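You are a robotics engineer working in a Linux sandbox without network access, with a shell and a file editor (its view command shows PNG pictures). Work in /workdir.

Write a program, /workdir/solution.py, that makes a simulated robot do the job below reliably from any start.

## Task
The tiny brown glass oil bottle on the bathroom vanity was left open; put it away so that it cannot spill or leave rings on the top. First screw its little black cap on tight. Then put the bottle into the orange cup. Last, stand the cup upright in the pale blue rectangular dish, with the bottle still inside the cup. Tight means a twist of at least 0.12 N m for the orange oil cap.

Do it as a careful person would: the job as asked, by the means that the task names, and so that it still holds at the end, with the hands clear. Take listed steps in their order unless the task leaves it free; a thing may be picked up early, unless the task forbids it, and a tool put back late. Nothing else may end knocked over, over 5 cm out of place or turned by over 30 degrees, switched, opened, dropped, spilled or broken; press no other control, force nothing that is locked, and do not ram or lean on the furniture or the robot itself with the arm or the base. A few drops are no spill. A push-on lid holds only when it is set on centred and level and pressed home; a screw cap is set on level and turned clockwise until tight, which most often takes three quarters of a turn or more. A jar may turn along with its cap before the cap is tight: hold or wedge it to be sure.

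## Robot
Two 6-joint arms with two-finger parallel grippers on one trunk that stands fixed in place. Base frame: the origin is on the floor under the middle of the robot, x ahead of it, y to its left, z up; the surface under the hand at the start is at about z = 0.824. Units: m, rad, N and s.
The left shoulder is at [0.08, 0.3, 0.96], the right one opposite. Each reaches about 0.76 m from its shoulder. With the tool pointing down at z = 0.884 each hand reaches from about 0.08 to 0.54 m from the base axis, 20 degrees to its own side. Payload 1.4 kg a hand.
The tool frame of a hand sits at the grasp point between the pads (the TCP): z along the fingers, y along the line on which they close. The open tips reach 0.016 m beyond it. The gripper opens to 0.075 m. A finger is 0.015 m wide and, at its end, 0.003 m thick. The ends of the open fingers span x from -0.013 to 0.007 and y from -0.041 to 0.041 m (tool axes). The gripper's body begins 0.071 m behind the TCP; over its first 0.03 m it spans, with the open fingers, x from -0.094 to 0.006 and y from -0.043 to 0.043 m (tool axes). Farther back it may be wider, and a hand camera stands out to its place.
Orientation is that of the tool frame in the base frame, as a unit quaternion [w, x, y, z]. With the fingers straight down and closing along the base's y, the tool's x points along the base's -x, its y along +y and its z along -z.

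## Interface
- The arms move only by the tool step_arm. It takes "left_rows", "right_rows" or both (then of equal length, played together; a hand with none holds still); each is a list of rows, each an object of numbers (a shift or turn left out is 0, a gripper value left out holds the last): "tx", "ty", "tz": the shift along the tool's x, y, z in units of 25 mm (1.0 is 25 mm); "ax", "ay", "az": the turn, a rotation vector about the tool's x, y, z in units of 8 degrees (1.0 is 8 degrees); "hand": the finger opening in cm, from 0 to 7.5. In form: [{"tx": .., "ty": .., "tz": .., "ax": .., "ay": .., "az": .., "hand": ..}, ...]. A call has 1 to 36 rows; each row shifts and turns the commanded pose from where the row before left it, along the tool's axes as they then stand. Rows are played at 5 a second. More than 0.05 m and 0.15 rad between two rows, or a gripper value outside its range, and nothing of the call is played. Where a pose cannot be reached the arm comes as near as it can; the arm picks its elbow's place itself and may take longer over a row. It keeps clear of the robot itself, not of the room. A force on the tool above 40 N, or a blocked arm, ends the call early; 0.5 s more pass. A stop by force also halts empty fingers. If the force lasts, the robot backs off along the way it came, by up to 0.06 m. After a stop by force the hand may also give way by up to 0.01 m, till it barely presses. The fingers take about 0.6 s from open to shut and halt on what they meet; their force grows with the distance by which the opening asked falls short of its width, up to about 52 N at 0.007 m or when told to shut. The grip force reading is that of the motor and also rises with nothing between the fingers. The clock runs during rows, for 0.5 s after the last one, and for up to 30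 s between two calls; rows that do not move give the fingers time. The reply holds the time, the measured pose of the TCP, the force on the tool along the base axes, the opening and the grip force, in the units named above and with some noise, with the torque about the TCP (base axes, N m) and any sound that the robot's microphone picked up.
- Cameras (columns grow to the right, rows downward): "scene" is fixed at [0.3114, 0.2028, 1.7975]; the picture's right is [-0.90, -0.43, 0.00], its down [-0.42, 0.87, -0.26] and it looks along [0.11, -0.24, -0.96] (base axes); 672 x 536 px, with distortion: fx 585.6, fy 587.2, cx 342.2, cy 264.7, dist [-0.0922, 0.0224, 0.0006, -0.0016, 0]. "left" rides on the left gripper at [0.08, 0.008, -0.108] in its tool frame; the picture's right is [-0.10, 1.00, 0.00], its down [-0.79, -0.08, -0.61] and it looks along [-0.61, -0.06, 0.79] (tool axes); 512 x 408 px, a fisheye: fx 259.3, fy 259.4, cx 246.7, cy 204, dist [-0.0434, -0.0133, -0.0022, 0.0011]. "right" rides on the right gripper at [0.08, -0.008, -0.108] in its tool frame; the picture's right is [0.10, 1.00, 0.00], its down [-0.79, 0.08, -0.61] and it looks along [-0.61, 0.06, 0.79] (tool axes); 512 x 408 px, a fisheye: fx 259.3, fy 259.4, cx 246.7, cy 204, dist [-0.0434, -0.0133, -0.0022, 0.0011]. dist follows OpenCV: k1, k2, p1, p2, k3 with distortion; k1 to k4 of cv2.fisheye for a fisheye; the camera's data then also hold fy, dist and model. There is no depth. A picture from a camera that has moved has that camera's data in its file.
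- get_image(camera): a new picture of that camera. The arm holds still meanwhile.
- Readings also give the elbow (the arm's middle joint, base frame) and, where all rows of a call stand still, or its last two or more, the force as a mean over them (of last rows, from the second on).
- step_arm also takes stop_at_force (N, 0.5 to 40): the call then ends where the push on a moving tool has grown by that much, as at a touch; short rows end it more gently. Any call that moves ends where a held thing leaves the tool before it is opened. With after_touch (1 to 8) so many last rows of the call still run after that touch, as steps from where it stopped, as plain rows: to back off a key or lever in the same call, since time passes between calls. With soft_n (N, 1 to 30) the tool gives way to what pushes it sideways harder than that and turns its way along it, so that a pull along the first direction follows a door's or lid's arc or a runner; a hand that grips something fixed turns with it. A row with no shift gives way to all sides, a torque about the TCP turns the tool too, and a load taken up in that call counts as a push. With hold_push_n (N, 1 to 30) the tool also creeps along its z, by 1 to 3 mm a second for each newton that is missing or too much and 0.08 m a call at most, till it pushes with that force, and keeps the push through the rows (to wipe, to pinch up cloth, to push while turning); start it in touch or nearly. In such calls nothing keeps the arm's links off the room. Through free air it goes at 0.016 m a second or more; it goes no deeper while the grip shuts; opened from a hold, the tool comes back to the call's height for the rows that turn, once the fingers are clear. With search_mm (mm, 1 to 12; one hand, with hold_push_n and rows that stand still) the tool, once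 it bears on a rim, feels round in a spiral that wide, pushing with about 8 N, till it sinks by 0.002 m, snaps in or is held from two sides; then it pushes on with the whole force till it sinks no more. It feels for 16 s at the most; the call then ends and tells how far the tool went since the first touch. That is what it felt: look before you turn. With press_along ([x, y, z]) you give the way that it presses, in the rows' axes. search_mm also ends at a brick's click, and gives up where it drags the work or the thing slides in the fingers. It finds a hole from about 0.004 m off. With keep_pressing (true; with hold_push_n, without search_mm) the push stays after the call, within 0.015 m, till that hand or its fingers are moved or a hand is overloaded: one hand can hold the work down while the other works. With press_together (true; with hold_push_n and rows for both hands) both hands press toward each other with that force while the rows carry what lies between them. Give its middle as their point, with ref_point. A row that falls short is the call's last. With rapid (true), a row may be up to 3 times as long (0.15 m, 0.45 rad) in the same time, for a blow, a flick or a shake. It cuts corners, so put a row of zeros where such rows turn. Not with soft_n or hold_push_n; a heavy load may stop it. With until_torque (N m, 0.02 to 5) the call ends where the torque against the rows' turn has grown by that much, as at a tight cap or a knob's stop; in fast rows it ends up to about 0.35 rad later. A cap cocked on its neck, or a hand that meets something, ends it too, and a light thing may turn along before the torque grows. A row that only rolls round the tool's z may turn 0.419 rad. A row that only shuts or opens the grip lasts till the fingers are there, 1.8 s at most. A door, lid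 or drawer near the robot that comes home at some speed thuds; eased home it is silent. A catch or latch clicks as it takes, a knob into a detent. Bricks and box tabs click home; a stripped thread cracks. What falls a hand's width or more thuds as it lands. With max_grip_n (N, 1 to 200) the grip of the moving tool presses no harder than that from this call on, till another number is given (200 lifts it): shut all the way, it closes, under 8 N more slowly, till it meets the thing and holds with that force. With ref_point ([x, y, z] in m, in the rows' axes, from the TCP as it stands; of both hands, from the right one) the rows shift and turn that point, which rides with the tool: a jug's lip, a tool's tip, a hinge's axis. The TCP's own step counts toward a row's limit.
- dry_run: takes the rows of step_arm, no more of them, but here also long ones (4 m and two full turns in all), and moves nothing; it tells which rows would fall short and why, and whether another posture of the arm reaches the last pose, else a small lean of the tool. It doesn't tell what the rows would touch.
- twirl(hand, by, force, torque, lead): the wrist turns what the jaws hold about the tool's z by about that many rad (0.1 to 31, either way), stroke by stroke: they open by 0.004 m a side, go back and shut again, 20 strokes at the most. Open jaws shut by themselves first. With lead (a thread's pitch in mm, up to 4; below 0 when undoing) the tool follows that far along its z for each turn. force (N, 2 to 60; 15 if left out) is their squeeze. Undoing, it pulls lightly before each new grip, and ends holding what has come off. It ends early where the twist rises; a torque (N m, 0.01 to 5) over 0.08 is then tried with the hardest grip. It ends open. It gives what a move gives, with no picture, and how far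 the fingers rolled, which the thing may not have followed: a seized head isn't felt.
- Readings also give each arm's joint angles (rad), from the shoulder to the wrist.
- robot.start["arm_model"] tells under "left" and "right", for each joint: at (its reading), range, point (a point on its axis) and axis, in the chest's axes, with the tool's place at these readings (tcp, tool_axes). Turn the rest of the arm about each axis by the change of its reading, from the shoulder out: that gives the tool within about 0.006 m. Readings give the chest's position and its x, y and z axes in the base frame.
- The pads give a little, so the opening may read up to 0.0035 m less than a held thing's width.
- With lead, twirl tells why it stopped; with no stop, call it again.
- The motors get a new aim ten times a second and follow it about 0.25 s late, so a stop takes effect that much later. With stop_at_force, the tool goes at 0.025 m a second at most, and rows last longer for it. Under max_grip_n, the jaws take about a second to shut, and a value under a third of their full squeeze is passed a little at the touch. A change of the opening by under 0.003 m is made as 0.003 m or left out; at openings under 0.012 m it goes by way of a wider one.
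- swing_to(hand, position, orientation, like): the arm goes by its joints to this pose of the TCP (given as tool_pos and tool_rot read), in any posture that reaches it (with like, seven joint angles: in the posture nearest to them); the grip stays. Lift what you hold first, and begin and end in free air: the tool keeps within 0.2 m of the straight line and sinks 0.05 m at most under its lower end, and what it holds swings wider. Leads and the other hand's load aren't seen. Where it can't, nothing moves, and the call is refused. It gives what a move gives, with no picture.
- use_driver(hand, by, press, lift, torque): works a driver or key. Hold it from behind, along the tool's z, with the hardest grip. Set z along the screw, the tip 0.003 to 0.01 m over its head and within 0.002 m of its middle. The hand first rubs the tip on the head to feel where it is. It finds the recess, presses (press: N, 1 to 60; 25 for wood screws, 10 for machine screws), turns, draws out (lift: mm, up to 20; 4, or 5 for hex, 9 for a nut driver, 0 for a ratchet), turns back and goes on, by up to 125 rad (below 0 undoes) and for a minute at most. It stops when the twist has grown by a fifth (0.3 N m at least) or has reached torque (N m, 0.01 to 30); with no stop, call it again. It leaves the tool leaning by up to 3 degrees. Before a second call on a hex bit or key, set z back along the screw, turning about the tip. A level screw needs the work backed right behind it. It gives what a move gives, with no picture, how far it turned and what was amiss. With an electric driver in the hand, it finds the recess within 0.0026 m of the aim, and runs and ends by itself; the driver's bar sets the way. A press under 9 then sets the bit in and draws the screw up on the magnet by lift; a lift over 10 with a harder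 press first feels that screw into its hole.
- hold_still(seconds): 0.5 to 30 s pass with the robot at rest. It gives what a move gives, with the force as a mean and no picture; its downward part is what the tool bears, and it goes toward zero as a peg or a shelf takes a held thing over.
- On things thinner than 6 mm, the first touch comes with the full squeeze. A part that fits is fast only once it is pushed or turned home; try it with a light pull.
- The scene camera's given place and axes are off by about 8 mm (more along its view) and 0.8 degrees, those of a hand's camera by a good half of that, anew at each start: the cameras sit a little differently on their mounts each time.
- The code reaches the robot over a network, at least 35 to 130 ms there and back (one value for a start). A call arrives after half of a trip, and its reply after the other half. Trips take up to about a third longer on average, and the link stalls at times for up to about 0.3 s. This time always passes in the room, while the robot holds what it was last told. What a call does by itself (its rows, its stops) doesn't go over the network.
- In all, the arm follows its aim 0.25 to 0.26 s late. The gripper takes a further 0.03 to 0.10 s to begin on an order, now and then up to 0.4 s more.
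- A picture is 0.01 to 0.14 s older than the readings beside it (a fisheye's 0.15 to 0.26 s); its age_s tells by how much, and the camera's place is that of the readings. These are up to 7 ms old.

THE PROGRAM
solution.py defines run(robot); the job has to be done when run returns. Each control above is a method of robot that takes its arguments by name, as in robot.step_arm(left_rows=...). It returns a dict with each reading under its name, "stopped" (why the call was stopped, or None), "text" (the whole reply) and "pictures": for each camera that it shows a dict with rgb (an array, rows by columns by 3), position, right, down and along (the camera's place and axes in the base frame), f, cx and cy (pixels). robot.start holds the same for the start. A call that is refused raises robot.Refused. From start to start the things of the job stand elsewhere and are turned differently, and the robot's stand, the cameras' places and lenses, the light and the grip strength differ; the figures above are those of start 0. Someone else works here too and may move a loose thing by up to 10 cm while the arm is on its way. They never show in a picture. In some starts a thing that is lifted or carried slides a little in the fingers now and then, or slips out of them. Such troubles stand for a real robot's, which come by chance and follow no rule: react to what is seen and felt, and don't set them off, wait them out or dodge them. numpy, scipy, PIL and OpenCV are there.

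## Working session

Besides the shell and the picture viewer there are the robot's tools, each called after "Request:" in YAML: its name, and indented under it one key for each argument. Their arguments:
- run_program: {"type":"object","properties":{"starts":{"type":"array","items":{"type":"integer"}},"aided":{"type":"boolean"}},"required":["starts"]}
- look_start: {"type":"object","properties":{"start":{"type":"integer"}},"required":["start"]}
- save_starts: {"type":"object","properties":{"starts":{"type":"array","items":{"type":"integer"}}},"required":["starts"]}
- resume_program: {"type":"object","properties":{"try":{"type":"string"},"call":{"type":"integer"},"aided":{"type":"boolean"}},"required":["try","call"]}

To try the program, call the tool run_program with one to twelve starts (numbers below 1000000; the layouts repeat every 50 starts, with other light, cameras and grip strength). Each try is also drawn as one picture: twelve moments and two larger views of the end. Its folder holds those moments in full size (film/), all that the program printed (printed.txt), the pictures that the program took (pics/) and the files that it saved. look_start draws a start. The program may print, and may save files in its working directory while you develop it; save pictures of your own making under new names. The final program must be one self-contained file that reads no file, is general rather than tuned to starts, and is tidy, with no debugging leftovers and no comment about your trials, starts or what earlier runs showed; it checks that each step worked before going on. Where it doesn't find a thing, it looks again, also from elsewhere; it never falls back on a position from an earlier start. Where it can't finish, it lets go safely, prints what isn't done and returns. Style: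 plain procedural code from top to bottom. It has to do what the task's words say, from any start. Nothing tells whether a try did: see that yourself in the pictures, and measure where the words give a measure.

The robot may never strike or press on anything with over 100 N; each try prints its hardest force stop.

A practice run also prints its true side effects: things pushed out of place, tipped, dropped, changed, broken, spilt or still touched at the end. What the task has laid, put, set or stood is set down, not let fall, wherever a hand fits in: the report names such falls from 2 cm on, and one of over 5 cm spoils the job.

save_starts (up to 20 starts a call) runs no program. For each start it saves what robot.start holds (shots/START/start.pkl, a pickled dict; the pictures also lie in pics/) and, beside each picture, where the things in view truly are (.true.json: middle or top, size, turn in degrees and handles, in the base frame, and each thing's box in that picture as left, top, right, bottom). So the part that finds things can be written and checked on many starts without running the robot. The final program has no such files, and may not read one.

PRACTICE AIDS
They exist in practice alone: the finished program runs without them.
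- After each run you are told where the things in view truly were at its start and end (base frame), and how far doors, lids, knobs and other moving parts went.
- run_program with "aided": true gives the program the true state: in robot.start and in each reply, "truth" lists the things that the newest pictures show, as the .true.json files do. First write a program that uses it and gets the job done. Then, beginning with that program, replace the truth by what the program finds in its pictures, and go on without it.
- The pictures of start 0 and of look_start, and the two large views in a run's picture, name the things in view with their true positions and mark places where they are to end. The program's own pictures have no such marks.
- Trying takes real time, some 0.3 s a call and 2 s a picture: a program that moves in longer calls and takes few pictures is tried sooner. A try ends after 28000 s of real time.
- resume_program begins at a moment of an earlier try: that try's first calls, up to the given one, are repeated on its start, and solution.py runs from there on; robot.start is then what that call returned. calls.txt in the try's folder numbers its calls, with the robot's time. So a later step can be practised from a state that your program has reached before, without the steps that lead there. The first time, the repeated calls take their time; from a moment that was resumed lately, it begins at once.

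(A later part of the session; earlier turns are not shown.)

```bash
cd /workdir && cat src/a_base.py src/c_move.py
```

```text
"""Cap the oil bottle, put it into the orange cup and stand the cup in the blue dish.

Every picture is matched against the outlines of the things and the fingers. That gives the things' places
and also how far the arms and cameras are off their readings. The steps of the job, at the end of this file,
each check their result; after any trouble the hands let go, and the job goes on from the first step not done.
"""
import functools

import cv2
import numpy as np
from scipy.ndimage import gaussian_filter, map_coordinates
from scipy.spatial import ConvexHull
from scipy.spatial.transform import Rotation

MM = 0.001
DEG = np.pi / 180
UP = np.array([0.0, 0.0, 1.0])
HANDS = ("left", "right")
JOINTS = [0, 1, 3, 4, 5, 6]
TOP = 0.829

S = {}


# ---------------------------------------------------------------- geometry
# A pose is a pair (position, rotation matrix).

def unit(v):
    return v / (np.linalg.norm(v, axis=-1, keepdims=True) + 1e-12)


def turn(v):
    """Rotation matrix of a rotation vector."""
    return cv2.Rodrigues(np.asarray(v, float))[0]


def turn_of(R):
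    """Rotation vector of a rotation matrix."""
    return Rotation.from_matrix(R).as_rotvec()


def compose(a, b):
    return a[0] + a[1] @ b[0], a[1] @ b[1]


def inverse(a):
    return -a[1].T @ a[0], a[1].T


def apply(pose, points):
    return points @ pose[1].T + pose[0]


def shifted(pose, by):
    return pose[0] + np.asarray(by, float), pose[1]


def turned_about(pose, point, vector):
    R = turn(vector)
    return point + R @ (pose[0] - point), R @ pose[1]


def difference(a, b):
    """Shift and turn, in base axes, that lead from pose b to pose a."""
    return np.r_[a[0] - b[0], turn_of(a[1] @ b[1].T)]


def between(a, b, t):
    d = difference(b, a) * t
    return a[0] + d[:3], turn(d[3:]) @ a[1]


def heading(angle):
    return np.array([np.cos(angle), np.sin(angle), 0.0])


def bearing(v):
    return np.arctan2(v[1], v[0])


def tool_at(point, axes, depth):
    """The tool's pose with these axes that has this point between its pads, depth beyond the TCP."""
    return point - axes[:, 2] * depth, axes


def flat_distance(a, b):
    return float(np.linalg.norm((a - b)[:2]))


def leaning(azimuth, tilt):
    """Tool axes with the fingers tilted from straight down toward azimuth, closing level."""
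    return turn(UP * azimuth) @ turn([0, -tilt, 0]) @ np.diag([-1.0, 1.0, -1.0])


def azimuth_of(pose):
    return bearing(pose[1][:, 2] - pose[1][:, 0])


def tilt_of(pose):
    return np.arctan2(-pose[1][2, 0], -pose[1][2, 2])


# ---------------------------------------------------------------- shapes
# A shape is a list of convex parts, each given by its corners.

def lathe(profile):
    a = np.linspace(0, 2 * np.pi, 48, endpoint=False)
    return np.vstack([np.c_[r * np.cos(a), r * np.sin(a), np.full(48, h)] for r, h in profile]) * MM


def slab(levels):
    return np.array([[x, y, z] for xs, ys, z in levels for x in xs for y in ys], float) * MM


SHAPES = {
    "cap": [lathe([(9.1, 0), (9.1, 15.0), (8.3, 15.8)])],
    "bottle": [lathe([(11.8, 0), (13.6, 2), (13.6, 40), (12.4, 42.7), (7, 49.2)]),
               lathe([(6.9, 49), (6.9, 52)]), lathe([(6, 51), (6, 60)])],
    "cup": [lathe([(26.9, 0), (27.8, 1.5), (33.4, 85.1)])],
}
DISH = np.array([65, 45, 20]) * MM
LABEL_TOP = 37 * MM
NECK_TOP = 60 * MM
CAP_SEAT = 50.5 * MM
CUP_FLOOR = 6 * MM
CUP_MOUTH = 31.5 * MM
DISH_FLOOR = 7 * MM
DISH_CELL = 3 * MM


def radius(name):
    return max(part[:, 0].max() for part in S["shape"][name])


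def height(name):
    return max(part[:, 2].max() for part in S["shape"][name])


# What a hand's camera sees of a finger's edge: tool x, distance from the pad, tool z.
FINGER_EDGE = np.array([[-39.75, 0, -35.81], [-17.52, 0, -1.12], [-4.15, 0, 14.11], [6.08, 0, 13.99],
                        [6.15, 2.55, 14.84], [7.32, 6.75, -13.87], [8.74, 20.35, -50.32]]) * MM


def hand_shape(width):
    """The fingers, the gripper's body, its motors and the camera on its stalk, in tool axes."""
    levels = [((-6, 6.5), 2.6, 15), ((-28, 7.3), 7, -14), ((-47, 8), 17, -38), ((-66, 8), 22, -50), ((-94, 8), 26, -58)]
    parts = [slab([(xs, (side * width / MM / 2, side * (width / MM / 2 + thick)), z)
                   for xs, thick, z in levels[i:i + 2]]) for side in (-1, 1) for i in range(4)]
    wide = max(43, width / MM / 2 + 27)
    boxes = [((-94, 7), (-wide, wide), -57, -72), ((-94, 6), (-43, 43), -72, -88), ((-94, -76), (-20, 20), -88, -110),
             ((-78, -10), (-34, 34), -88, -190), ((-12, 72), (-14, 14), -116, -130), ((69, 101), (-22, 22), -105, -139)]
    return parts + [slab([(xs, ys, near), (xs, ys, far)]) for xs, ys, near, far in boxes]


# ---------------------------------------------------------------- arms

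def read_pose(hand):
    w, x, y, z = S["now"][hand + "_tool_rot"]
    return np.array(S["now"][hand + "_tool_pos"]), Rotation.from_quat([x, y, z, w]).as_matrix()


def read_joints(hand):
    return np.array(S["now"][hand + "_joint angles"])[JOINTS]


def opening(hand):
    return S["now"][hand + "_width"]


def load_arm(start, hand):
    model = start["arm_model"][hand]
    chest = np.array(start["chest position"]), np.array(start["chest axes"]).T
    axes = Rotation.from_matrix(np.array(model["tool_axes"]).T).as_matrix()
    return {"at": np.array(model["at"])[JOINTS], "range": np.array(model["range"])[JOINTS],
            "points": apply(chest, np.array(model["point"])[JOINTS]),
            "axes": unit(np.array(model["axis"])[JOINTS]) @ chest[1].T,
            "tool": compose(chest, (np.array(model["tcp"]), axes))}


def chain(hand, q):
    """The tool's pose at joint angles q, with a point on each joint's axis and that axis."""
    arm = S["arm"][hand]
    frame, points, axes = (np.zeros(3), np.eye(3)), [], []
    for point, axis, angle in zip(arm["points"], arm["axes"], q - arm["at"]):
        points.append(apply(frame, point))
        axes.append(frame[1] @ axis)
        frame = turned_about(frame, points[-1], axes[-1] * angle)
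    return compose(frame, arm["tool"]), np.array(points), np.array(axes)


def solve_joints(hand, pose, q=None):
    """Joint angles that give this pose with the elbow up, or None."""
    arm = S["arm"][hand]
    low, high = arm["range"][:, 0] - 0.1, arm["range"][:, 1] + 0.1
    low[2] = 0.25
    q = arm["at"] if q is None else q
    for _ in range(25):
        tool, points, axes = chain(hand, q)
        error = difference(pose, tool) * [1, 1, 1, 0.2, 0.2, 0.2]
        if np.linalg.norm(error) < 2e-5:
            return q
        J = np.vstack([np.cross(axes, tool[0] - points).T, 0.2 * axes.T])
        step = J.T @ np.linalg.solve(J @ J.T + 1e-5 * np.eye(6), error)
        q, before = np.clip(q + step * min(1, 0.5 / np.abs(step).max()), low, high), q
        if np.abs(q - before).max() < 1e-5:
            break
    return None


def reachable(hand, pose):
    """Whether the arm takes this true pose with some room left in every joint, and its wrist clear of the chest."""
    q = solve_joints(hand, pose)
    if q is None:
        return False
    q, limits = q - value(("zero", hand)), S["arm"][hand]["range"]
    wrist = chain(hand, q)[1][3]
    if wrist[0] < 0.188 and wrist[2] < 1.02:
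        return False
    return bool(np.all(q > limits[:, 0] + 0.08) and np.all(q < limits[:, 1] - 0.08) and q[2] > 0.45)


def shoulder(hand):
    return S["arm"][hand]["points"][0]


# ---------------------------------------------------------------- belief
# One Gaussian holds what is unknown: how the joints and cameras differ from their readings,
# and where the things are. A thing's pose is kept in the base frame or in the hand that holds it.

def add_unknown(name, spread, mean=0.0):
    n, k = len(S["x"]), len(spread)
    S["slot"][name] = slice(n, n + k)
    S["x"] = np.r_[S["x"], np.zeros(k) + mean]
    S["P"] = np.pad(S["P"], (0, k))
    S["P"][n:, n:] = np.diag(np.square(spread))


def reset_unknown(name, mean, spread):
    s = S["slot"][name]
    S["x"][s] = mean
    S["P"][s, :] = S["P"][:, s] = 0
    S["P"][s, s] = np.diag(np.square(spread))


def loosen(name, spread):
    s = S["slot"][name]
    S["P"][s, s] += np.diag(np.square(spread))


def value(name, x=None):
    return (S["x"] if x is None else x)[S["slot"][name]]


PLAY = np.array([0.13, 0.08, 0.1, 0.12, 0.14, 0.14]) * DEG
BACKLASH = np.array([0.18, 0.0, 0.04, 0.08, 0.1, 0.05]) * DEG


def posture(hand, q, side):
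    """What the errors of an arm depend on: its joints' axes, their load and the side of their play."""
    tool, points, axes = chain(hand, q)
    weights = [(points[2], 2, 15.0), (points[3], 3, 10.0), ((points[5] + tool[0]) / 2, 6, 10.0)]
    load = sum(weight * (np.cross(at - points, -UP) * axes).sum(1) * (np.arange(6) < last)
               for at, last, weight in weights)
    return {"q": q, "points": points, "axes": axes, "load": load, "side": side}


def joint_errors(hand, stance, x=None):
    sag = np.r_[0, value(("sag", hand), x), 0, 0] * (stance["load"] - [0, 6, 3.5, 0.4, 0, 0])
    return value(("zero", hand), x) + value(("play", hand), x) + sag - BACKLASH * stance["side"]


def note_posture(hand):
    """Follows the joints: each one that has moved has a new place within its play."""
    q, old = read_joints(hand), S["stance"][hand]
    moved = q - old["q"]
    keep = np.exp(-np.maximum(np.abs(moved) - 0.001, 0) / 0.03)
    s = S["slot"]["play", hand]
    S["x"][s] *= keep
    S["P"][s, :] *= keep[:, None]
    S["P"][:, s] *= keep
    loosen(("play", hand), PLAY * np.sqrt(1 - keep ** 2))
    S["stance"][hand] = posture(hand, q, np.clip(old["side"] + moved / 0.004, -1, 1))


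def tool_pose(hand, x=None, read=None):
    """Where the tool truly is."""
    stance = S["stance"][hand]
    pose = read or S["read"][hand]
    for point, axis, error in list(zip(stance["points"], stance["axes"], joint_errors(hand, stance, x)))[::-1]:
        pose = turned_about(pose, point, axis * error)
    return pose


def as_read(hand, pose):
    """The reading that the tool will have when it truly is at this pose."""
    q = solve_joints(hand, pose, S["stance"][hand]["q"])
    stance = S["stance"][hand] if q is None else posture(hand, q, S["stance"][hand]["side"])
    for point, axis, error in list(zip(stance["points"], stance["axes"], joint_errors(hand, stance)))[::-1]:
        pose = turned_about(pose, point, -axis * error)
    return pose


def local_pose(name, x=None):
    v = value(name, x)
    return v[:3].copy(), turn(v[3:]) @ S["axes"][name]


def thing_pose(name, x=None):
    holder = S["holder"][name]
    return compose(tool_pose(holder, x), local_pose(name, x)) if holder else local_pose(name, x)


def place_of(name):
    return thing_pose(name)[0]


def slopes(pose_at):
    """How a pose shifts and turns with each unknown."""
    x, (p, R) = S["x"], pose_at(S["x"])
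    J = np.zeros((6, len(x)))
    for i, step in enumerate(np.eye(len(x)) * 1e-6):
        p2, R2 = pose_at(x + step)
        M = R2 @ R.T
        J[:, i] = np.r_[p2 - p, M[2, 1], M[0, 2], M[1, 0]] / 1e-6
    return J


def hand_over(name, holder):
    """From now on the thing rides with this hand (None: it stays where it is)."""
    def local(x):
        pose = thing_pose(name, x)
        return compose(inverse(tool_pose(holder, x)), pose) if holder else pose
    s, (p, R) = S["slot"][name], local(S["x"])
    F = np.eye(len(S["x"]))
    F[s] = slopes(local)
    S["P"] = F @ S["P"] @ F.T
    S["x"][s], S["axes"][name], S["holder"][name] = np.r_[p, 0, 0, 0], R, holder
    loosen(name, [1e-4] * 6)


def stand_at(name, place, spread, floor=TOP):
    """Believes the thing to stand upright at about this place."""
    S["holder"][name], S["axes"][name] = None, np.eye(3)
    reset_unknown(name, [place[0], place[1], floor, 0, 0, 0],
                  [spread, spread, 0.2 * MM if floor == TOP else 2 * MM] + [0.1 * DEG] * 3)
    S["known"].add(name)


def lay_at(name, pose):
    """Believes the thing to lie on its side at about this pose."""
    S["holder"][name], S["axes"][name] = None, pose[1]
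    reset_unknown(name, [*pose[0], 0, 0, 0], [0.03, 0.03, 1.5 * MM, 3 * DEG, 3 * DEG, 10 * DEG])
    S["known"].add(name)


def lean_of(name):
    return np.arccos(np.clip(thing_pose(name)[1][2, 2], -1, 1))


def learn(J, error, spread):
    """Takes in a linear measurement of the unknowns."""
    gain = S["P"] @ J.T @ np.linalg.inv(J @ S["P"] @ J.T + np.diag(np.square(spread)))
    S["x"] = S["x"] + gain @ error
    S["P"] = S["P"] - gain @ J @ S["P"]
    S["P"] = (S["P"] + S["P"].T) / 2


def begin(robot):
    start = robot.start
    S.clear()
    S.update(robot=robot, now=start, x=np.zeros(0), P=np.zeros((0, 0)), slot={}, axes={}, holder={},
             known=set(), arm={}, stance={}, read={}, aim={}, mount={}, white={}, rays={}, vanity=None, dish=None,
             shape=dict(SHAPES), loose=set(SHAPES), grip={}, taken_from={}, taken_at={}, done=set(), turned=0.0)
    for hand in HANDS:
        S["arm"][hand] = load_arm(start, hand)
        S["stance"][hand] = posture(hand, read_joints(hand), np.zeros(6))
        S["read"][hand] = S["aim"][hand] = read_pose(hand)
        S["mount"][hand] = compose(inverse(read_pose(hand)), stated_pose(start["pictures"][hand]))
        add_unknown(("zero", hand), np.array([0.6, 0.8, 1.2, 1.5, 1.8, 2.0]) * DEG)
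        add_unknown(("sag", hand), np.array([0.08, 0.15, 0.3]) * DEG, np.array([0.02, 0.2, 0.2]) * DEG)
        add_unknown(("play", hand), PLAY)
        add_unknown(("camera", hand), [4 * MM, 4 * MM, 8 * MM] + [0.35 * DEG] * 3)
    add_unknown(("camera", "scene"), [7 * MM, 7 * MM, 14 * MM] + [0.7 * DEG] * 3)
    for name in SHAPES:
        add_unknown(name, [1.0] * 6)
        S["holder"][name], S["axes"][name] = None, np.eye(3)


# ---------------------------------------------------------------- moving

class Trouble(Exception):
    """A step did not go as planned."""


def take_reply(reply):
    S["now"] = reply
    for hand in HANDS:
        S["read"][hand] = read_pose(hand)
        note_posture(hand)
    return reply


def play(hand, rows, **options):
    """Plays these rows. Tells why they ended early, if they did."""
    for i in range(0, len(rows), 36):
        reply = take_reply(S["robot"].step_arm(**{hand + "_rows": rows[i:i + 36]}, **options))
        if reply["stopped"] or "out of reach" in reply["text"]:
            S["aim"][hand] = read_pose(hand)
            return reply["stopped"] or "out of reach"
    return None


def command(hand, aims, step=0.025, swing=0.12, **options):
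    """Leads the commanded pose through these aims, by so much a row at the most."""
    rows, start = [], S["aim"][hand]
    for aim in aims:
        d = difference(aim, start)
        n = int(max(np.linalg.norm(d[:3]) / step, np.linalg.norm(d[3:]) / swing)) + 1
        for i in range(n):
            R = between(start, aim, i / n)[1]
            numbers = np.r_[d[:3] @ R / 0.025, d[3:] @ R / (8 * DEG)] / n
            rows.append(dict(zip(("tx", "ty", "tz", "ax", "ay", "az"), map(float, numbers))))
        start = aim
    S["aim"][hand] = start
    return play(hand, rows, **options)


def go(hand, *poses, **options):
    """Moves the tool through these true poses."""
    stop = command(hand, [as_read(hand, pose) for pose in poses], **options)
    if stop:
        raise Trouble(f"the {hand} hand was stopped on its way ({stop})")


TREMOR = np.array([16, 28, -28, 28, 28, 14]) * 1e-3
STIFFNESS = np.array([80.0, 80.0, 80.0, 10.0, 10.0, 10.0])


def joint_effects(hand):
    """How the tool shifts and turns with each joint."""
    tool, points, axes = chain(hand, read_joints(hand))
    return np.vstack([np.cross(axes, tool[0] - points).T, axes.T])


def ease(hand, shift, twist=0 * UP):
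    """Shifts and turns the command with a fading tremor, which frees the joints from their friction."""
    tremor, rows = joint_effects(hand) @ TREMOR, np.clip(np.linalg.norm(twist) / 0.025, 5, 12)
    start, aims = S["aim"][hand], []
    for i in range(1, 15):
        d = np.r_[shift, twist] * min(1, i / rows) + tremor * (1 - i / 14) * (-1) ** i
        aims.append((start[0] + d[:3], turn(d[3:]) @ start[1]))
    stop = command(hand, aims, step=0.048, swing=0.148)
    S["stance"][hand]["side"] = np.zeros(6)
    if stop:
        raise Trouble(f"the {hand} hand was stopped ({stop})")


def ease_to(hand, pose, press=0.0):
    """Eases the tool toward this true pose, at which it is to press down with so many newtons."""
    S["stance"][hand]["side"], J = np.zeros(6), joint_effects(hand)
    error = difference(as_read(hand, pose), S["aim"][hand]) - press * J @ (J[2] / STIFFNESS)
    ease(hand, error[:3], error[3:])


def settle(hand, pose, within=1.2 * MM, tries=4):
    """Eases the tool on through free air until it truly is at this pose."""
    pushed = np.zeros(3)
    for _ in range(tries):
        error = difference(pose, tool_pose(hand))
        if np.linalg.norm(error[:3] * [1, 1, 0.6]) < within and np.linalg.norm(error[3:]) < 1.2 * DEG:
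            break
        ease_to(hand, pose)
        pushed += S["aim"][hand][0] - read_pose(hand)[0]
        if np.linalg.norm(pushed) > 0.022:
            raise Trouble(f"the {hand} hand is held up by something")
        S["aim"][hand] = between(S["aim"][hand], read_pose(hand), 0.7)


def come_to_rest(hand):
    for _ in range(5):
        before = read_joints(hand)
        play(hand, [{}])
        if np.abs(read_joints(hand) - before).max() < 0.004:
            break


def set_fingers(hand, width, force=None):
    options = {} if force is None else {"max_grip_n": force}
    play(hand, [{"hand": float(np.clip(width, 0, 0.075) * 100)}, {}, {}], **options)


# ---------------------------------------------------------------- keeping clear

def spread_over(part, spacing):
    """A lattice of points through a part that has eight corners."""
    block = part.reshape(2, 2, 2, 3)
    for axis in range(3):
        low, high = block.take([0], axis), block.take([1], axis)
        steps = np.linspace(0, 1, int(np.linalg.norm(high - low, axis=-1).max() / spacing) + 2)
        block = np.concatenate([low + (high - low) * t for t in steps], axis)
    return block


@functools.lru_cache
def hand_model(width_mm):
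    """Points that fill the hand at this opening, points along its edges and its parts' faces, in tool axes."""
    parts, edges = hand_shape(width_mm * MM), []
    for part in parts:
        block = spread_over(part, 0.005)
        ends = sum((i == 0) | (i == i.max()) for i in np.indices(block.shape[:3]))
        edges.append(block[ends > 1])
    return {"fill": np.vstack([spread_over(part, 0.012).reshape(-1, 3) for part in parts]), "edges": np.vstack(edges),
            "faces": np.array([ConvexHull(part).equations for part in parts])}


def least_gap(beyond):
    """The least distance to a convex body, given how far each point lies beyond each of its faces."""
    return (np.linalg.norm(np.maximum(beyond, 0), axis=1) + np.minimum(beyond.max(1), 0)).min()


def gaps_to_things(points, ignore=()):
    """How near these points come to the cap, the bottle, the cup and the dish."""
    gaps = np.ones(4)
    for i, name in enumerate(SHAPES):
        if name in S["known"] and name not in ignore:
            x, y, z = apply(inverse(thing_pose(name)), points).T
            gaps[i] = least_gap(np.c_[np.hypot(x, y) - radius(name), z - height(name), -z - 0.01])
    if S["dish"] and "dish" not in ignore:
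        gaps[3] = least_gap(np.abs(apply(inverse(S["dish"]), points)) - DISH)
    return gaps


def gap_between_hands(first, second):
    """The distance between two hands, each given by its pose and opening."""
    gaps = [0.05]
    for (pose, width), (other, other_width) in ((first, second), (second, first)):
        points = apply(compose(inverse(other), pose), hand_model(round(width / MM))["edges"])
        points = points[(np.abs(points - [0, 0, -0.09]) < [0.14, 0.1, 0.14]).all(1)]
        if len(points):
            faces = hand_model(round(other_width / MM))["faces"]
            gaps.append((faces[..., :3] @ points.T + faces[..., 3:]).max(1).min())
    return min(gaps)


def clearances(hand, pose, width, ignore=(), partner=None):
    """How near the hand, at this pose and opening, and its load come to the things, the vanity and the other hand."""
    fill, other = hand_model(round(width / MM))["fill"], HANDS[hand == "left"]
    held = [name for name in S["holder"] if S["holder"][name] == hand]
    load = [apply(local_pose(name), S["shape"][name][0][::2]) for name in held]
    behind_tips = apply(compose(inverse(S["vanity"]), pose), fill[fill[:, 2] < -0.02])
    return np.r_[gaps_to_things(apply(pose, np.vstack([fill, *load])), [*ignore, *held]),
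                 least_gap(behind_tips * [-1, -1, 1]),
                 gap_between_hands((pose, width), partner or (tool_pose(other), opening(other)))]


MARGINS = np.array([16, 22, 22, 12, 12, 18]) * MM


def passable(hand, path, care):
    """Whether the hand can follow this path and keep its distance; near an end it may be as close as it is there."""
    width = opening(hand)
    ends = [(pose, clearances(hand, pose, width) - 2 * MM) for pose in (path[0], path[-1])]
    if not all(reachable(hand, pose) for pose in path[1:-1]):
        return False
    for a, b in zip(path, path[1:]):
        d = difference(b, a)
        n = int(max(np.linalg.norm(d[:3]) / 0.015, np.linalg.norm(d[3:]) / 0.12)) + 1
        for i in range(1, n + 1):
            pose, needed, nearest = between(a, b, i / n), care * MARGINS, 1.0
            for end, gaps in ends:
                away = np.linalg.norm(difference(pose, end) * [1, 1, 0, 0.12, 0.12, 0.12])
                needed = np.minimum(needed, gaps + 0.2 * care * max(0, away - 0.05))
                nearest = min(nearest, away + abs(pose[0][2] - end[0][2]))
            if np.any(clearances(hand, pose, width) < needed) or i % 2 and nearest > 0.02 and not reachable(hand, pose):
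                return False
    return True


def parked(hand):
    side = 1 if hand == "left" else -1
    return np.array([0.29 + 0.04 * side, 0.29 * side, TOP + 0.16]), leaning(-side * 10 * DEG, 20 * DEG)


def raised(pose, level):
    """A list with this pose lifted to so high over the top, or an empty one if it is that high."""
    rise = TOP + level - pose[0][2]
    return [shifted(pose, UP * rise)] if rise > 3 * MM else []


def plain_paths(hand, start, goal, least):
    """Ways that go up, across and down, the low ones first."""
    aside = parked(hand)[0], leaning(azimuth_of(parked(hand)), tilt_of(start))
    paths = []
    for via in ([], [aside if hand in S["grip"] else parked(hand)]):
        for level in [least] + [level for level in (0.07, 0.1, 0.13, 0.16, 0.2) if level > least]:
            paths.append([start, *raised(start, level), *via, *raised(goal, level), goal])
    return paths


def detours(start, goal):
    """Ways through two poses picked by chance, ever farther off the straight line."""
    chance = np.random.default_rng(0)
    return [[start, *[shifted(between(start, goal, t), chance.uniform([-1, -1, 0], [0.5, 1, 1.2]) * reach)
                      for t in (chance.uniform(0, 0.3), chance.uniform(0.6, 1))], goal]
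            for reach in np.linspace(0.04, 0.16, 120)]


def travel(hand, goal, least=0.0, **options):
    """Moves the hand to goal by a free way, if it can with its TCP at least so high over the top in between."""
    start = tool_pose(hand)
    plain, others = plain_paths(hand, start, goal, least), detours(start, goal)
    for paths, care in ((plain, 1.0), (plain, 0.7), (others, 0.8), (plain + others, 0.4)):
        for path in paths:
            if passable(hand, path, care):
                return go(hand, *path[1:], **options)
    raise Trouble(f"the {hand} hand has no free way")
```

```bash
cd /workdir && cat src/e_job.py
```

```text
# ---------------------------------------------------------------- taking and setting down
# A grip: its height on the thing, its depth beyond the TCP, the opening before it, the width it should meet,
# its force, and the heights between which the thing stands out of the fingers.

GRIPS = {
    "cap": {"thing": "cap", "height": 14 * MM, "depth": 8 * MM, "open": 0.034, "width": 0.0182, "force": 35,
            "bare": (-1, 2 * MM)},
    "waist": {"thing": "bottle", "height": 27 * MM, "depth": 5 * MM, "open": 0.054, "width": 0.027, "force": 35,
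              "bare": (44 * MM, 1)},
    "body": {"thing": "bottle", "height": 19 * MM, "depth": 7 * MM, "open": 0.05, "width": 0.027, "force": 50,
             "bare": (44 * MM, 1)},
    "top": {"thing": "bottle", "height": 64 * MM, "depth": 8 * MM, "open": 0.03, "width": 0.0182, "force": 42,
            "bare": (-1, 48 * MM)},
    "lying": {"thing": "bottle", "height": 27 * MM, "depth": 7 * MM, "open": 0.05, "width": 0.027, "force": 40,
              "bare": (44 * MM, 1)},
    "cup": {"thing": "cup", "height": 68 * MM, "depth": 2 * MM, "open": 0.075, "width": 0.064, "force": 12},
}
CAP_TILTS = (30, 35, 40, 45, 50, 55)
WAIST_TILTS = (40, 30, 50, 20)
TOP_TILTS = (25, 30, 35, 40)
CUP_TILTS = (45, 50, 55, 60, 40, 65, 30)
LOW = 0.012


def grip_pose(grip, place, azimuth, tilt):
    return tool_at(place + UP * grip["height"], leaning(azimuth, tilt), grip["depth"])


def place_for(grip):
    """Where a thing is for this grip: one that lies counts as standing under the part that is gripped."""
    return apply(thing_pose(grip["thing"]), UP * grip["height"]) - UP * grip["height"]


def way_in(grip, azimuth):
    """Where the hand looks from before it closes in, and where it stops on the way, from the grip's pose."""
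    if grip is GRIPS["cup"]:
        return [UP * 0.03 - heading(azimuth) * 0.06, UP * 0.008 - heading(azimuth) * 0.035]
    return [UP * 0.07, UP * 0.03] if grip["width"] > 0.02 else [UP * 0.05, UP * 0.018]


def room_for(hand, grip, place, azimuth, tilt, offsets=(), ignore=(), partner=None):
    """The clearance of a grip on a thing at this place, also at these offsets from it; negative if out of reach."""
    poses = [shifted(grip_pose(grip, place, azimuth, tilt), offset) for offset in [0 * UP, *offsets]]
    if not all(reachable(hand, pose) for pose in poses[::-1]):
        return -1.0
    return min(clearances(hand, pose, grip["open"], (grip["thing"], *ignore), partner).min() for pose in poses)


def best_azimuth(hand, grip, place, tilt, lift, ignore=(), least_room=0.008):
    """The best side from which to grip a thing at this place and lift it so far, as merit (-1 if none) and azimuth."""
    radial = bearing(place - shoulder(hand))
    best = (-1.0, radial)
    for swing in sorted(np.arange(-60, 61, 10) * DEG, key=abs):
        cost = 0.008 * abs(swing)
        if 0.025 - cost > best[0]:
            gap = room_for(hand, grip, place, radial + swing, tilt, way_in(grip, radial + swing) + [UP * lift], ignore)
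            if gap > least_room:
                best = max(best, (min(gap, 0.025) - cost, radial + swing))
    return best


def plan_carry(hands, grip, goal, lift, tilts, ignore=()):
    """The hand, tilt and first azimuth that suit both taking a thing and bringing it down at goal, or None.

    If it can be, the goal stays within reach when the thing tips a little in the fingers.
    """
    for slack in np.array([4, 2, 0]) * DEG:
        plans = []
        for hand in hands:
            for rank, tilt in enumerate(np.array(tilts) * DEG):
                merit, azimuth = best_azimuth(hand, grip, place_of(grip["thing"]), tilt, lift)
                for tipped in (slack, 0):
                    if goal is not None and merit > -1:
                        merit = min(merit, best_azimuth(hand, grip, goal, tilt - tipped, lift, ignore)[0])
                if merit > -1:
                    plans.append((merit - 0.001 * rank, hand, tilt, azimuth))
                if merit > 0.02:
                    break
        if plans:
            return max(plans)[1:]
    return None


def take_up(hand, grip):
    """The thing now rides with the hand, whose fingers have drawn it to their middle."""
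    name = grip["thing"]
    S["loose"].discard(name)
    S["grip"][hand], S["taken_from"][name], S["taken_at"][name] = grip, place_of(name), tool_pose(hand)
    hand_over(name, hand)
    loosen(name, [0.7 * MM, 4 * MM, 0.7 * MM, 2 * DEG, 1 * DEG, 2 * DEG])
    foot, axes = local_pose(name)
    J = slopes(lambda x: local_pose(name, x))
    lean = np.cross(axes[:, 2], [0, 1, 0]) @ J[3:]
    learn(np.array([J[1] + grip["height"] * lean, lean]),
          -np.array([foot[1] + grip["height"] * axes[1, 2], axes[1, 2]]), [0.3 * MM, 0.4 * DEG])


def allow_sliding(name, by, tipping):
    """Lets the next picture move a held thing along the pads and tip it about the grip."""
    s, foot = S["slot"][name], local_pose(name)[0]
    pivot = UP * S["grip"][S["holder"][name]]["depth"]
    ways = np.array([[by, 0, 0, 0, 0, 0], [0, 0, by, 0, 0, 0],
                     np.r_[np.cross([0, 1, 0], foot - pivot), 0, 1, 0] * tipping])
    S["P"][s, s] += ways.T @ ways


def holds(hand, grip):
    return abs(opening(hand) - grip["width"]) < (0.008 if grip is GRIPS["cup"] else 0.003)


def grasp(hand, grip, azimuth, tilt):
    """Closes in on a thing under the eye of the hand's camera and grips it."""
    name = grip["thing"]
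    far, near = way_in(grip, azimuth)
    set_fingers(hand, grip["open"])
    travel(hand, shifted(grip_pose(grip, place_for(grip), azimuth, tilt), far))
    seen, moved = look(hand)
    if moved or look("scene")[1]:
        raise Trouble("something has been moved")
    if name not in seen:
        S["known"].discard(name)
        raise Trouble(f"the {name} is not where it was")
    for offset, step in ((near, 0.01), (0 * UP, 0.005)):
        pose = shifted(grip_pose(grip, place_for(grip), azimuth, tilt), offset)
        go(hand, pose, step=step)
        settle(hand, pose, 2 * MM, 2)
        if look(hand)[1]:
            go(hand, shifted(pose, far - offset), step=0.008)
            raise Trouble("something has been moved")
    settle(hand, grip_pose(grip, place_for(grip), azimuth, tilt), (2.5 if grip is GRIPS["cup"] else 1.3) * MM, 2)
    set_fingers(hand, 0, grip["force"])
    take_up(hand, grip)
    if not holds(hand, grip):
        raise Trouble(f"the fingers did not close on the {name}")


def bringing(name, place, azimuth, axis=UP):
    """The pose of the hand that holds a thing which puts it on this place, along this axis."""
    foot, axes = thing_pose(name)
    righting = unit(np.cross(axes[:, 2], axis)) * np.arccos(min(1.0, axes[:, 2] @ axis))
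    pose = turned_about(tool_pose(S["holder"][name]), foot, righting)
    swing = (azimuth - azimuth_of(pose) + np.pi) % (2 * np.pi) - np.pi
    return shifted(turned_about(pose, foot, axis * swing), place - foot)


def check_load(hand):
    """Makes sure that the hand still holds its thing, and sees how that now sits in the fingers."""
    grip = S["grip"][hand]
    for by, tipping in ((2 * MM, 1 * DEG), (5 * MM, 6 * DEG)):
        if not holds(hand, grip):
            raise Trouble(f"the {grip['thing']} has slipped out")
        if grip is not GRIPS["cap"]:
            allow_sliding(grip["thing"], by, tipping)
        if grip["thing"] in look(hand)[0] or grip is GRIPS["cap"]:
            break


def pick_up(grip, plan):
    """Grips a thing by this plan. Gives the hand that has it."""
    if not plan:
        raise Trouble(f"no hand can take the {grip['thing']} where it has to go")
    hand, tilt, azimuth = plan
    grasp(hand, grip, azimuth, tilt)
    return hand


def raise_to(hand, lift):
    """Lifts what the hand holds straight up, until its foot is so high over the top."""
    rise = TOP + lift - place_of(S["grip"][hand]["thing"])[2]
    stop = rise > 0.003 and command(hand, [shifted(S["aim"][hand], UP * rise)], step=0.008)
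    if stop:
        raise Trouble(f"the {hand} hand was stopped while lifting ({stop})")


def azimuth_for(hand, place, lift, ignore=()):
    """The side from which the hand can bring what it holds upright over this place and down onto it, or None."""
    grip = S["grip"][hand]
    tilt = tilt_of(bringing(grip["thing"], place, azimuth_of(tool_pose(hand))))
    merit, azimuth = best_azimuth(hand, grip, place, tilt + 1 * DEG, lift, ignore, 0.003)
    return azimuth if merit > -1 else None


def carry(hand, place, lift, ignore=()):
    """Carries what the hand holds, upright and so high over the top, to this place."""
    name = S["grip"][hand]["thing"]
    raise_to(hand, lift)
    check_load(hand)
    azimuth = azimuth_for(hand, place, lift, ignore)
    if azimuth is None:
        raise Trouble(f"the {name}, as it sits in the fingers, cannot be brought to its place")
    goal = bringing(name, np.r_[place[:2], TOP + lift], azimuth)
    travel(hand, goal, goal[0][2] - TOP, step=0.012, swing=0.06)
    check_load(hand)


def come_down(hand, pose):
    """Lowers the hand to this pose, at which its thing comes to rest."""
    go(hand, shifted(pose, UP * 0.008), step=0.006)
    settle(hand, shifted(pose, UP * 0.006), 2 * MM, 2)
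    ease(hand, -UP * (tool_pose(hand)[0][2] - pose[0][2] + 0.003))
    if tool_pose(hand)[0][2] > pose[0][2] + 0.006:
        raise Trouble(f"the {S['grip'][hand]['thing']} does not come down")


def lower(hand, place):
    """Lowers what the hand holds onto this place until it stands."""
    come_down(hand, bringing(S["grip"][hand]["thing"], place, azimuth_of(tool_pose(hand))))


def release(hand, floor=TOP):
    """Opens the fingers on a thing that rests, and draws the hand back."""
    grip, pose = S["grip"].pop(hand), tool_pose(hand)
    rest = thing_pose(grip["thing"])
    set_fingers(hand, grip["open"])
    if rest[1][2, 2] > 0.5:
        stand_at(grip["thing"], rest[0], 3 * MM, floor)
    else:
        lay_at(grip["thing"], rest)
    S["loose"].add(grip["thing"])
    go(hand, *[shifted(pose, offset) for offset in way_in(grip, azimuth_of(pose))[::-1]], step=0.008)


def leave_at(hand, pose):
    """Brings the hand over this pose, lowers it until its thing rests on the top, and lets go."""
    name = S["grip"][hand]["thing"]
    travel(hand, shifted(pose, UP * 0.02), pose[0][2] + 0.02 - TOP, step=0.012, swing=0.06)
    check_load(hand)
    lowest = apply(compose(pose, local_pose(name)), S["shape"][name][0])[:, 2].min()
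    come_down(hand, shifted(pose, UP * (TOP - lowest)))
    release(hand)


def shift_thing(grip, goal, tilts):
    """Stands a thing elsewhere on the top, keeping it just above the top on the way."""
    hand = pick_up(grip, plan_carry(HANDS, grip, goal, LOW, tilts))
    carry(hand, goal, LOW)
    lower(hand, goal)
    release(hand)
    look(hand)
    park(hand)


def front_places(name, depths):
    """Places along the top's front, the nearest to this thing first, and the gap that it would have there."""
    places = apply(S["vanity"], grid(depths, np.arange(0.05, 0.42, 0.02))).reshape(-1, 3)
    return [(place, gaps_to_things(place[None], [name]).min() - radius(name))
            for place in sorted(places, key=lambda place: flat_distance(place, place_of(name)))]


def set_down(hand, wishes):
    """Lifts what the hand holds clear, and stands it on the first free one of these places or else along the front.

    If it can stand on none of them, it is put back as it was taken.
    """
    name = S["grip"][hand]["thing"]
    load = apply(thing_pose(name), S["shape"][name][0])
    rise = next((rise for rise in np.arange(0, 0.12, 0.004)
                 if gaps_to_things(load + UP * rise, [name]).min() > 0.01), 0.12)
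    lift = max(LOW, place_of(name)[2] - TOP + rise)
    for place in wishes + [place for depth in (0.045, 0.03) for place, _ in front_places(name, [depth])]:
        free = abs(place[2] - TOP) < 0.005 and gaps_to_things(place[None], [name]).min() > radius(name) + 0.02
        if free and azimuth_for(hand, place, lift) is not None:
            carry(hand, place, lift)
            lower(hand, place)
            return release(hand)
    leave_at(hand, S["taken_at"][name])


def move_cup(plan):
    """Stands the cup on a place along the front, with room round it, that lets this plan be made."""
    here = place_of("cup")
    places = sorted(front_places("cup", [0.045]),
                    key=lambda entry: 0.1 * flat_distance(entry[0], here) - min(entry[1], 0.065))
    for place, gap in places:
        if gap > 0.012 and flat_distance(place, here) > 0.015:
            value("cup")[:2] = place[:2]
            helps = plan() is not None
            value("cup")[:2] = here[:2]
            if helps and plan_carry(HANDS, GRIPS["cup"], place, LOW, CUP_TILTS):
                return shift_thing(GRIPS["cup"], place, CUP_TILTS)
    raise Trouble("there is no better place for the cup")
```

```bash
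cd /workdir && cat src/g_run.py
```

```text
# ---------------------------------------------------------------- putting it away

OVER_CUP = 0.1
OVER_DISH = 0.036
INLAND = 0.055
NEARLY_LEVEL = 86 * DEG


def room_in_cup(pose, width):
    """How near the fingers, at this pose and opening, come to the cup's wall from inside."""
    edges = hand_model(round(width / MM))["edges"]
    v = apply(pose, edges[edges[:, 2] > -0.06]) - place_of("cup")
    wall = CUP_MOUTH - 0.066 * np.maximum(height("cup") - v[:, 2], 0)
    return least_gap(np.c_[wall - np.hypot(v[:, 0], v[:, 1]), v[:, 2] - height("cup")])


def place_in_cup(azimuth):
    """The place on the cup's floor that leaves the most room for the fingers that hold the bottle."""
    places = [place_of("cup") + UP * CUP_FLOOR + heading(azimuth) * ahead * MM for ahead in range(9)]
    return max(places, key=lambda place: room_in_cup(bringing("bottle", place, azimuth), GRIPS["top"]["open"]))


def bottle_shows_in_cup(view):
    """Whether something dark stands within the cup's rim, in a picture from above."""
    rim = place_of("cup") + lathe([(0.8 * CUP_MOUTH / MM, height("cup") / MM)])
    colours = view["colour"][paint(view, camera_pose(view), [rim]) > 0]
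    wall = np.average(colours.max(1), weights=likeness("cup", colours) + 1e-6)
    return np.percentile(colours.max(1), 5) < 0.55 * wall


def check_cup():
    """Finds the cup and makes sure that the bottle is in it."""
    locate("cup")
    if not any(bottle_shows_in_cup(take_view("scene")) for _ in range(2)):
        S["done"].discard("bottle in cup")
        S["loose"].add("bottle")
        raise Trouble("the bottle is not in the cup")


def takes_lying(hand, place, azimuth, tilt, least_room=0.008):
    """Whether the hand, so turned, can take a bottle that lies at this place."""
    return room_for(hand, GRIPS["lying"], place, azimuth, tilt, way_in(GRIPS["lying"], azimuth)) > least_room


def from_above(place, direction, slack=0.0):
    """A hand that can take a bottle that lies so from nearly straight above, and its tilt; or None."""
    for tilt in np.array([-4, 3, 10]) * DEG:
        for hand in HANDS:
            farther = place + unit((place - shoulder(hand)) * [1, 1, 0]) * slack
            if all(takes_lying(hand, spot, direction, tilt, 0.008 + slack / 2) for spot in (farther, place)):
                return hand, tilt
    return None


def plan_standing():
    """How a hand takes the lying bottle from above, and where it stands it up by turning level; or None."""
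    grip, direction = GRIPS["lying"], bearing(thing_pose("bottle")[1][:, 2])
    taking = from_above(place_for(grip), direction)
    if taking:
        for place, gap in front_places("bottle", [0.045]) + front_places("bottle", [0.03]):
            merit, azimuth = best_azimuth(taking[0], grip, place, NEARLY_LEVEL, 0.02)
            if gap > 0.02 and merit > -1:
                return taking[0], direction, taking[1], grip_pose(grip, place, azimuth, NEARLY_LEVEL)
    return None


def handy_ways_to_lie():
    """The places and directions in which the bottle could lie, clear of the rest, to be taken from above."""
    for place, _ in front_places("bottle", [INLAND]) + front_places("bottle", [0.04]):
        middle = place + UP * radius("bottle")
        for direction in np.arange(-120, 121, 20) * DEG:
            axis = middle + np.outer([-0.027, 0, 0.04], heading(direction))
            spot = middle - UP * GRIPS["lying"]["height"]
            if gaps_to_things(axis, ["bottle"]).min() > 0.024 and from_above(spot, direction, 0.008):
                yield spot, direction


def plan_laying():
    """How a hand takes the lying bottle as it can, and where it lays it to be taken from above; or None."""
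    grip, direction = GRIPS["lying"], bearing(thing_pose("bottle")[1][:, 2])
    takings = [(hand, back, tilt) for tilt in np.array([0, 15, 25, 35, 45]) * DEG for hand in HANDS
               for back in (0, np.pi) if takes_lying(hand, place_for(grip), direction + back, tilt)]
    for place, wanted in handy_ways_to_lie() if takings else []:
        for hand, back, tilt in takings:
            start = grip_pose(grip, place_for(grip), direction + back, tilt)
            goal = grip_pose(grip, place, wanted + back, tilt)
            if takes_lying(hand, place, wanted + back, tilt) and all(
                    reachable(hand, shifted(between(start, goal, t), UP * 0.02)) for t in (0.25, 0.5, 0.75)):
                return hand, direction + back, tilt, goal
    return None


def plan_for_lying():
    return plan_standing() or plan_laying()


def stand_bottle_up():
    """Stands the lying bottle up, after laying it more handily if need be."""
    for _ in range(4):
        plan = plan_for_lying()
        if plan:
            hand, azimuth, tilt, goal = plan
            grasp(hand, GRIPS["lying"], azimuth, tilt)
            leave_at(hand, goal)
            look(hand)
        else:
            move_cup(plan_for_lying)
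        locate("cup", "bottle")
        if lean_of("bottle") < 30 * DEG:
            return
    raise Trouble("the bottle does not stand")


def plan_into_cup():
    return plan_carry(HANDS, GRIPS["top"], place_of("cup") + UP * CUP_FLOOR, OVER_CUP, TOP_TILTS, ["cup"])


def bring_bottle_into_cup():
    if not plan_into_cup():
        move_cup(plan_into_cup)
    hand = pick_up(GRIPS["top"], plan_into_cup())
    beside = next((place for place, gap in front_places("bottle", [INLAND])
                   if gap > 0.025 and flat_distance(place, place_of("cup")) < 0.1
                   and all(azimuth_for(hand, place, lift) is not None for lift in (LOW, OVER_CUP))), place_of("bottle"))
    if flat_distance(beside, place_of("bottle")) > 0.012:
        carry(hand, beside, LOW)
    for _ in range(3):
        carry(hand, place_of("cup"), OVER_CUP, ["cup"])
        look("scene")
        if "cup" in look(hand)[0] and flat_distance(place_of("bottle"), place_of("cup")) < 0.012:
            break
    else:
        raise Trouble("the cup is not under the bottle")
    azimuth = azimuth_of(tool_pose(hand))
    settle(hand, bringing("bottle", place_of("cup") + UP * (OVER_CUP - 0.005), azimuth), 2 * MM, 2)
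    for level in (0.06, 0.03):
        pose = bringing("bottle", place_in_cup(azimuth) + UP * level, azimuth)
        go(hand, pose, step=0.005)
        settle(hand, pose, 2 * MM, 2)
    lower(hand, place_in_cup(azimuth))
    release(hand, TOP + CUP_FLOOR)


def put_bottle_in_cup():
    locate("cup")
    if not bottle_shows_in_cup(take_view("scene")):
        locate("bottle")
        if lean_of("bottle") > 30 * DEG:
            stand_bottle_up()
        bring_bottle_into_cup()
    S["known"].discard("bottle")
    S["loose"].discard("bottle")
    S["done"].add("bottle in cup")


def cup_is_in_dish():
    return np.all(np.abs(apply(inverse(S["dish"]), place_of("cup")))[:2] < DISH[:2] - 0.028)


def plan_into_dish():
    return plan_carry(HANDS, GRIPS["cup"], S["dish"][0] + UP * DISH_FLOOR, OVER_DISH, CUP_TILTS)


def put_cup_in_dish():
    check_cup()
    if cup_is_in_dish():
        S["done"].add("cup in dish")
        return
    if not plan_into_dish():
        move_cup(plan_into_dish)
    hand = pick_up(GRIPS["cup"], plan_into_dish())
    halfway = min((place for place, gap in front_places("cup", [0.05])
                   if gap > 0.03 and apply(inverse(S["vanity"]), place)[1] > 0.14),
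                  key=lambda place: flat_distance(place, S["dish"][0]), default=place_of("cup"))
    far = flat_distance(place_of("cup"), S["dish"][0]) > flat_distance(halfway, S["dish"][0]) + 0.03
    if far and azimuth_for(hand, halfway, LOW) is not None:
        carry(hand, halfway, LOW)
    for _ in range(3):
        look("scene")
        if flat_distance(place_of("cup"), S["dish"][0]) < 0.015:
            break
        carry(hand, S["dish"][0] + UP * DISH_FLOOR, OVER_DISH, ["dish"])
    else:
        raise Trouble("the dish is not under the cup")
    lower(hand, S["dish"][0] + UP * DISH_FLOOR)
    release(hand, TOP + DISH_FLOOR)
    check_cup()
    if not cup_is_in_dish():
        raise Trouble("the cup is not in the dish")
    S["done"].add("cup in dish")


# ---------------------------------------------------------------- the job

def let_go(hand):
    """Sets down what the hand holds, and takes the hand out of the way."""
    grip = S["grip"].get(hand)
    if grip:
        come_to_rest(hand)
        home = S["taken_from"][grip["thing"]]
        if holds(hand, grip) and (grip is GRIPS["body"] or np.linalg.norm(place_of(grip["thing"]) - home) < 0.008):
            release(hand)
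        elif holds(hand, grip):
            set_down(hand, [home])
        else:
            del S["grip"][hand]
            S["holder"][grip["thing"]] = None
            S["known"].discard(grip["thing"])
            S["loose"].add(grip["thing"])
    if tool_pose(hand)[0][2] < TOP + 0.11:
        set_fingers(hand, max(opening(hand), grip["open"] if grip else 0.03))
        command(hand, [shifted(read_pose(hand), UP * 0.05)], step=0.008)
    park(hand)


def clear_hands():
    for hand in HANDS * 2:
        try:
            let_go(hand)
        except (Trouble, S["robot"].Refused) as trouble:
            print("trouble while letting go:", trouble)


STEPS = {"things found": survey, "cap on": put_cap_on, "cap tight": tighten_cap,
         "bottle in cup": put_bottle_in_cup, "cup in dish": put_cup_in_dish}


def run(robot):
    begin(robot)
    for _ in range(10):
        try:
            if S["grip"]:
                raise Trouble("a hand has not been able to let go")
            for result, step in STEPS.items():
                if result not in S["done"]:
                    step()
            print("done: the capped bottle stands in the cup, and the cup in the dish")
            return
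        except (Trouble, robot.Refused) as trouble:
            print("trouble:", trouble)
            clear_hands()
    print("not done:", ", ".join(result for result in STEPS if result not in S["done"]))
```

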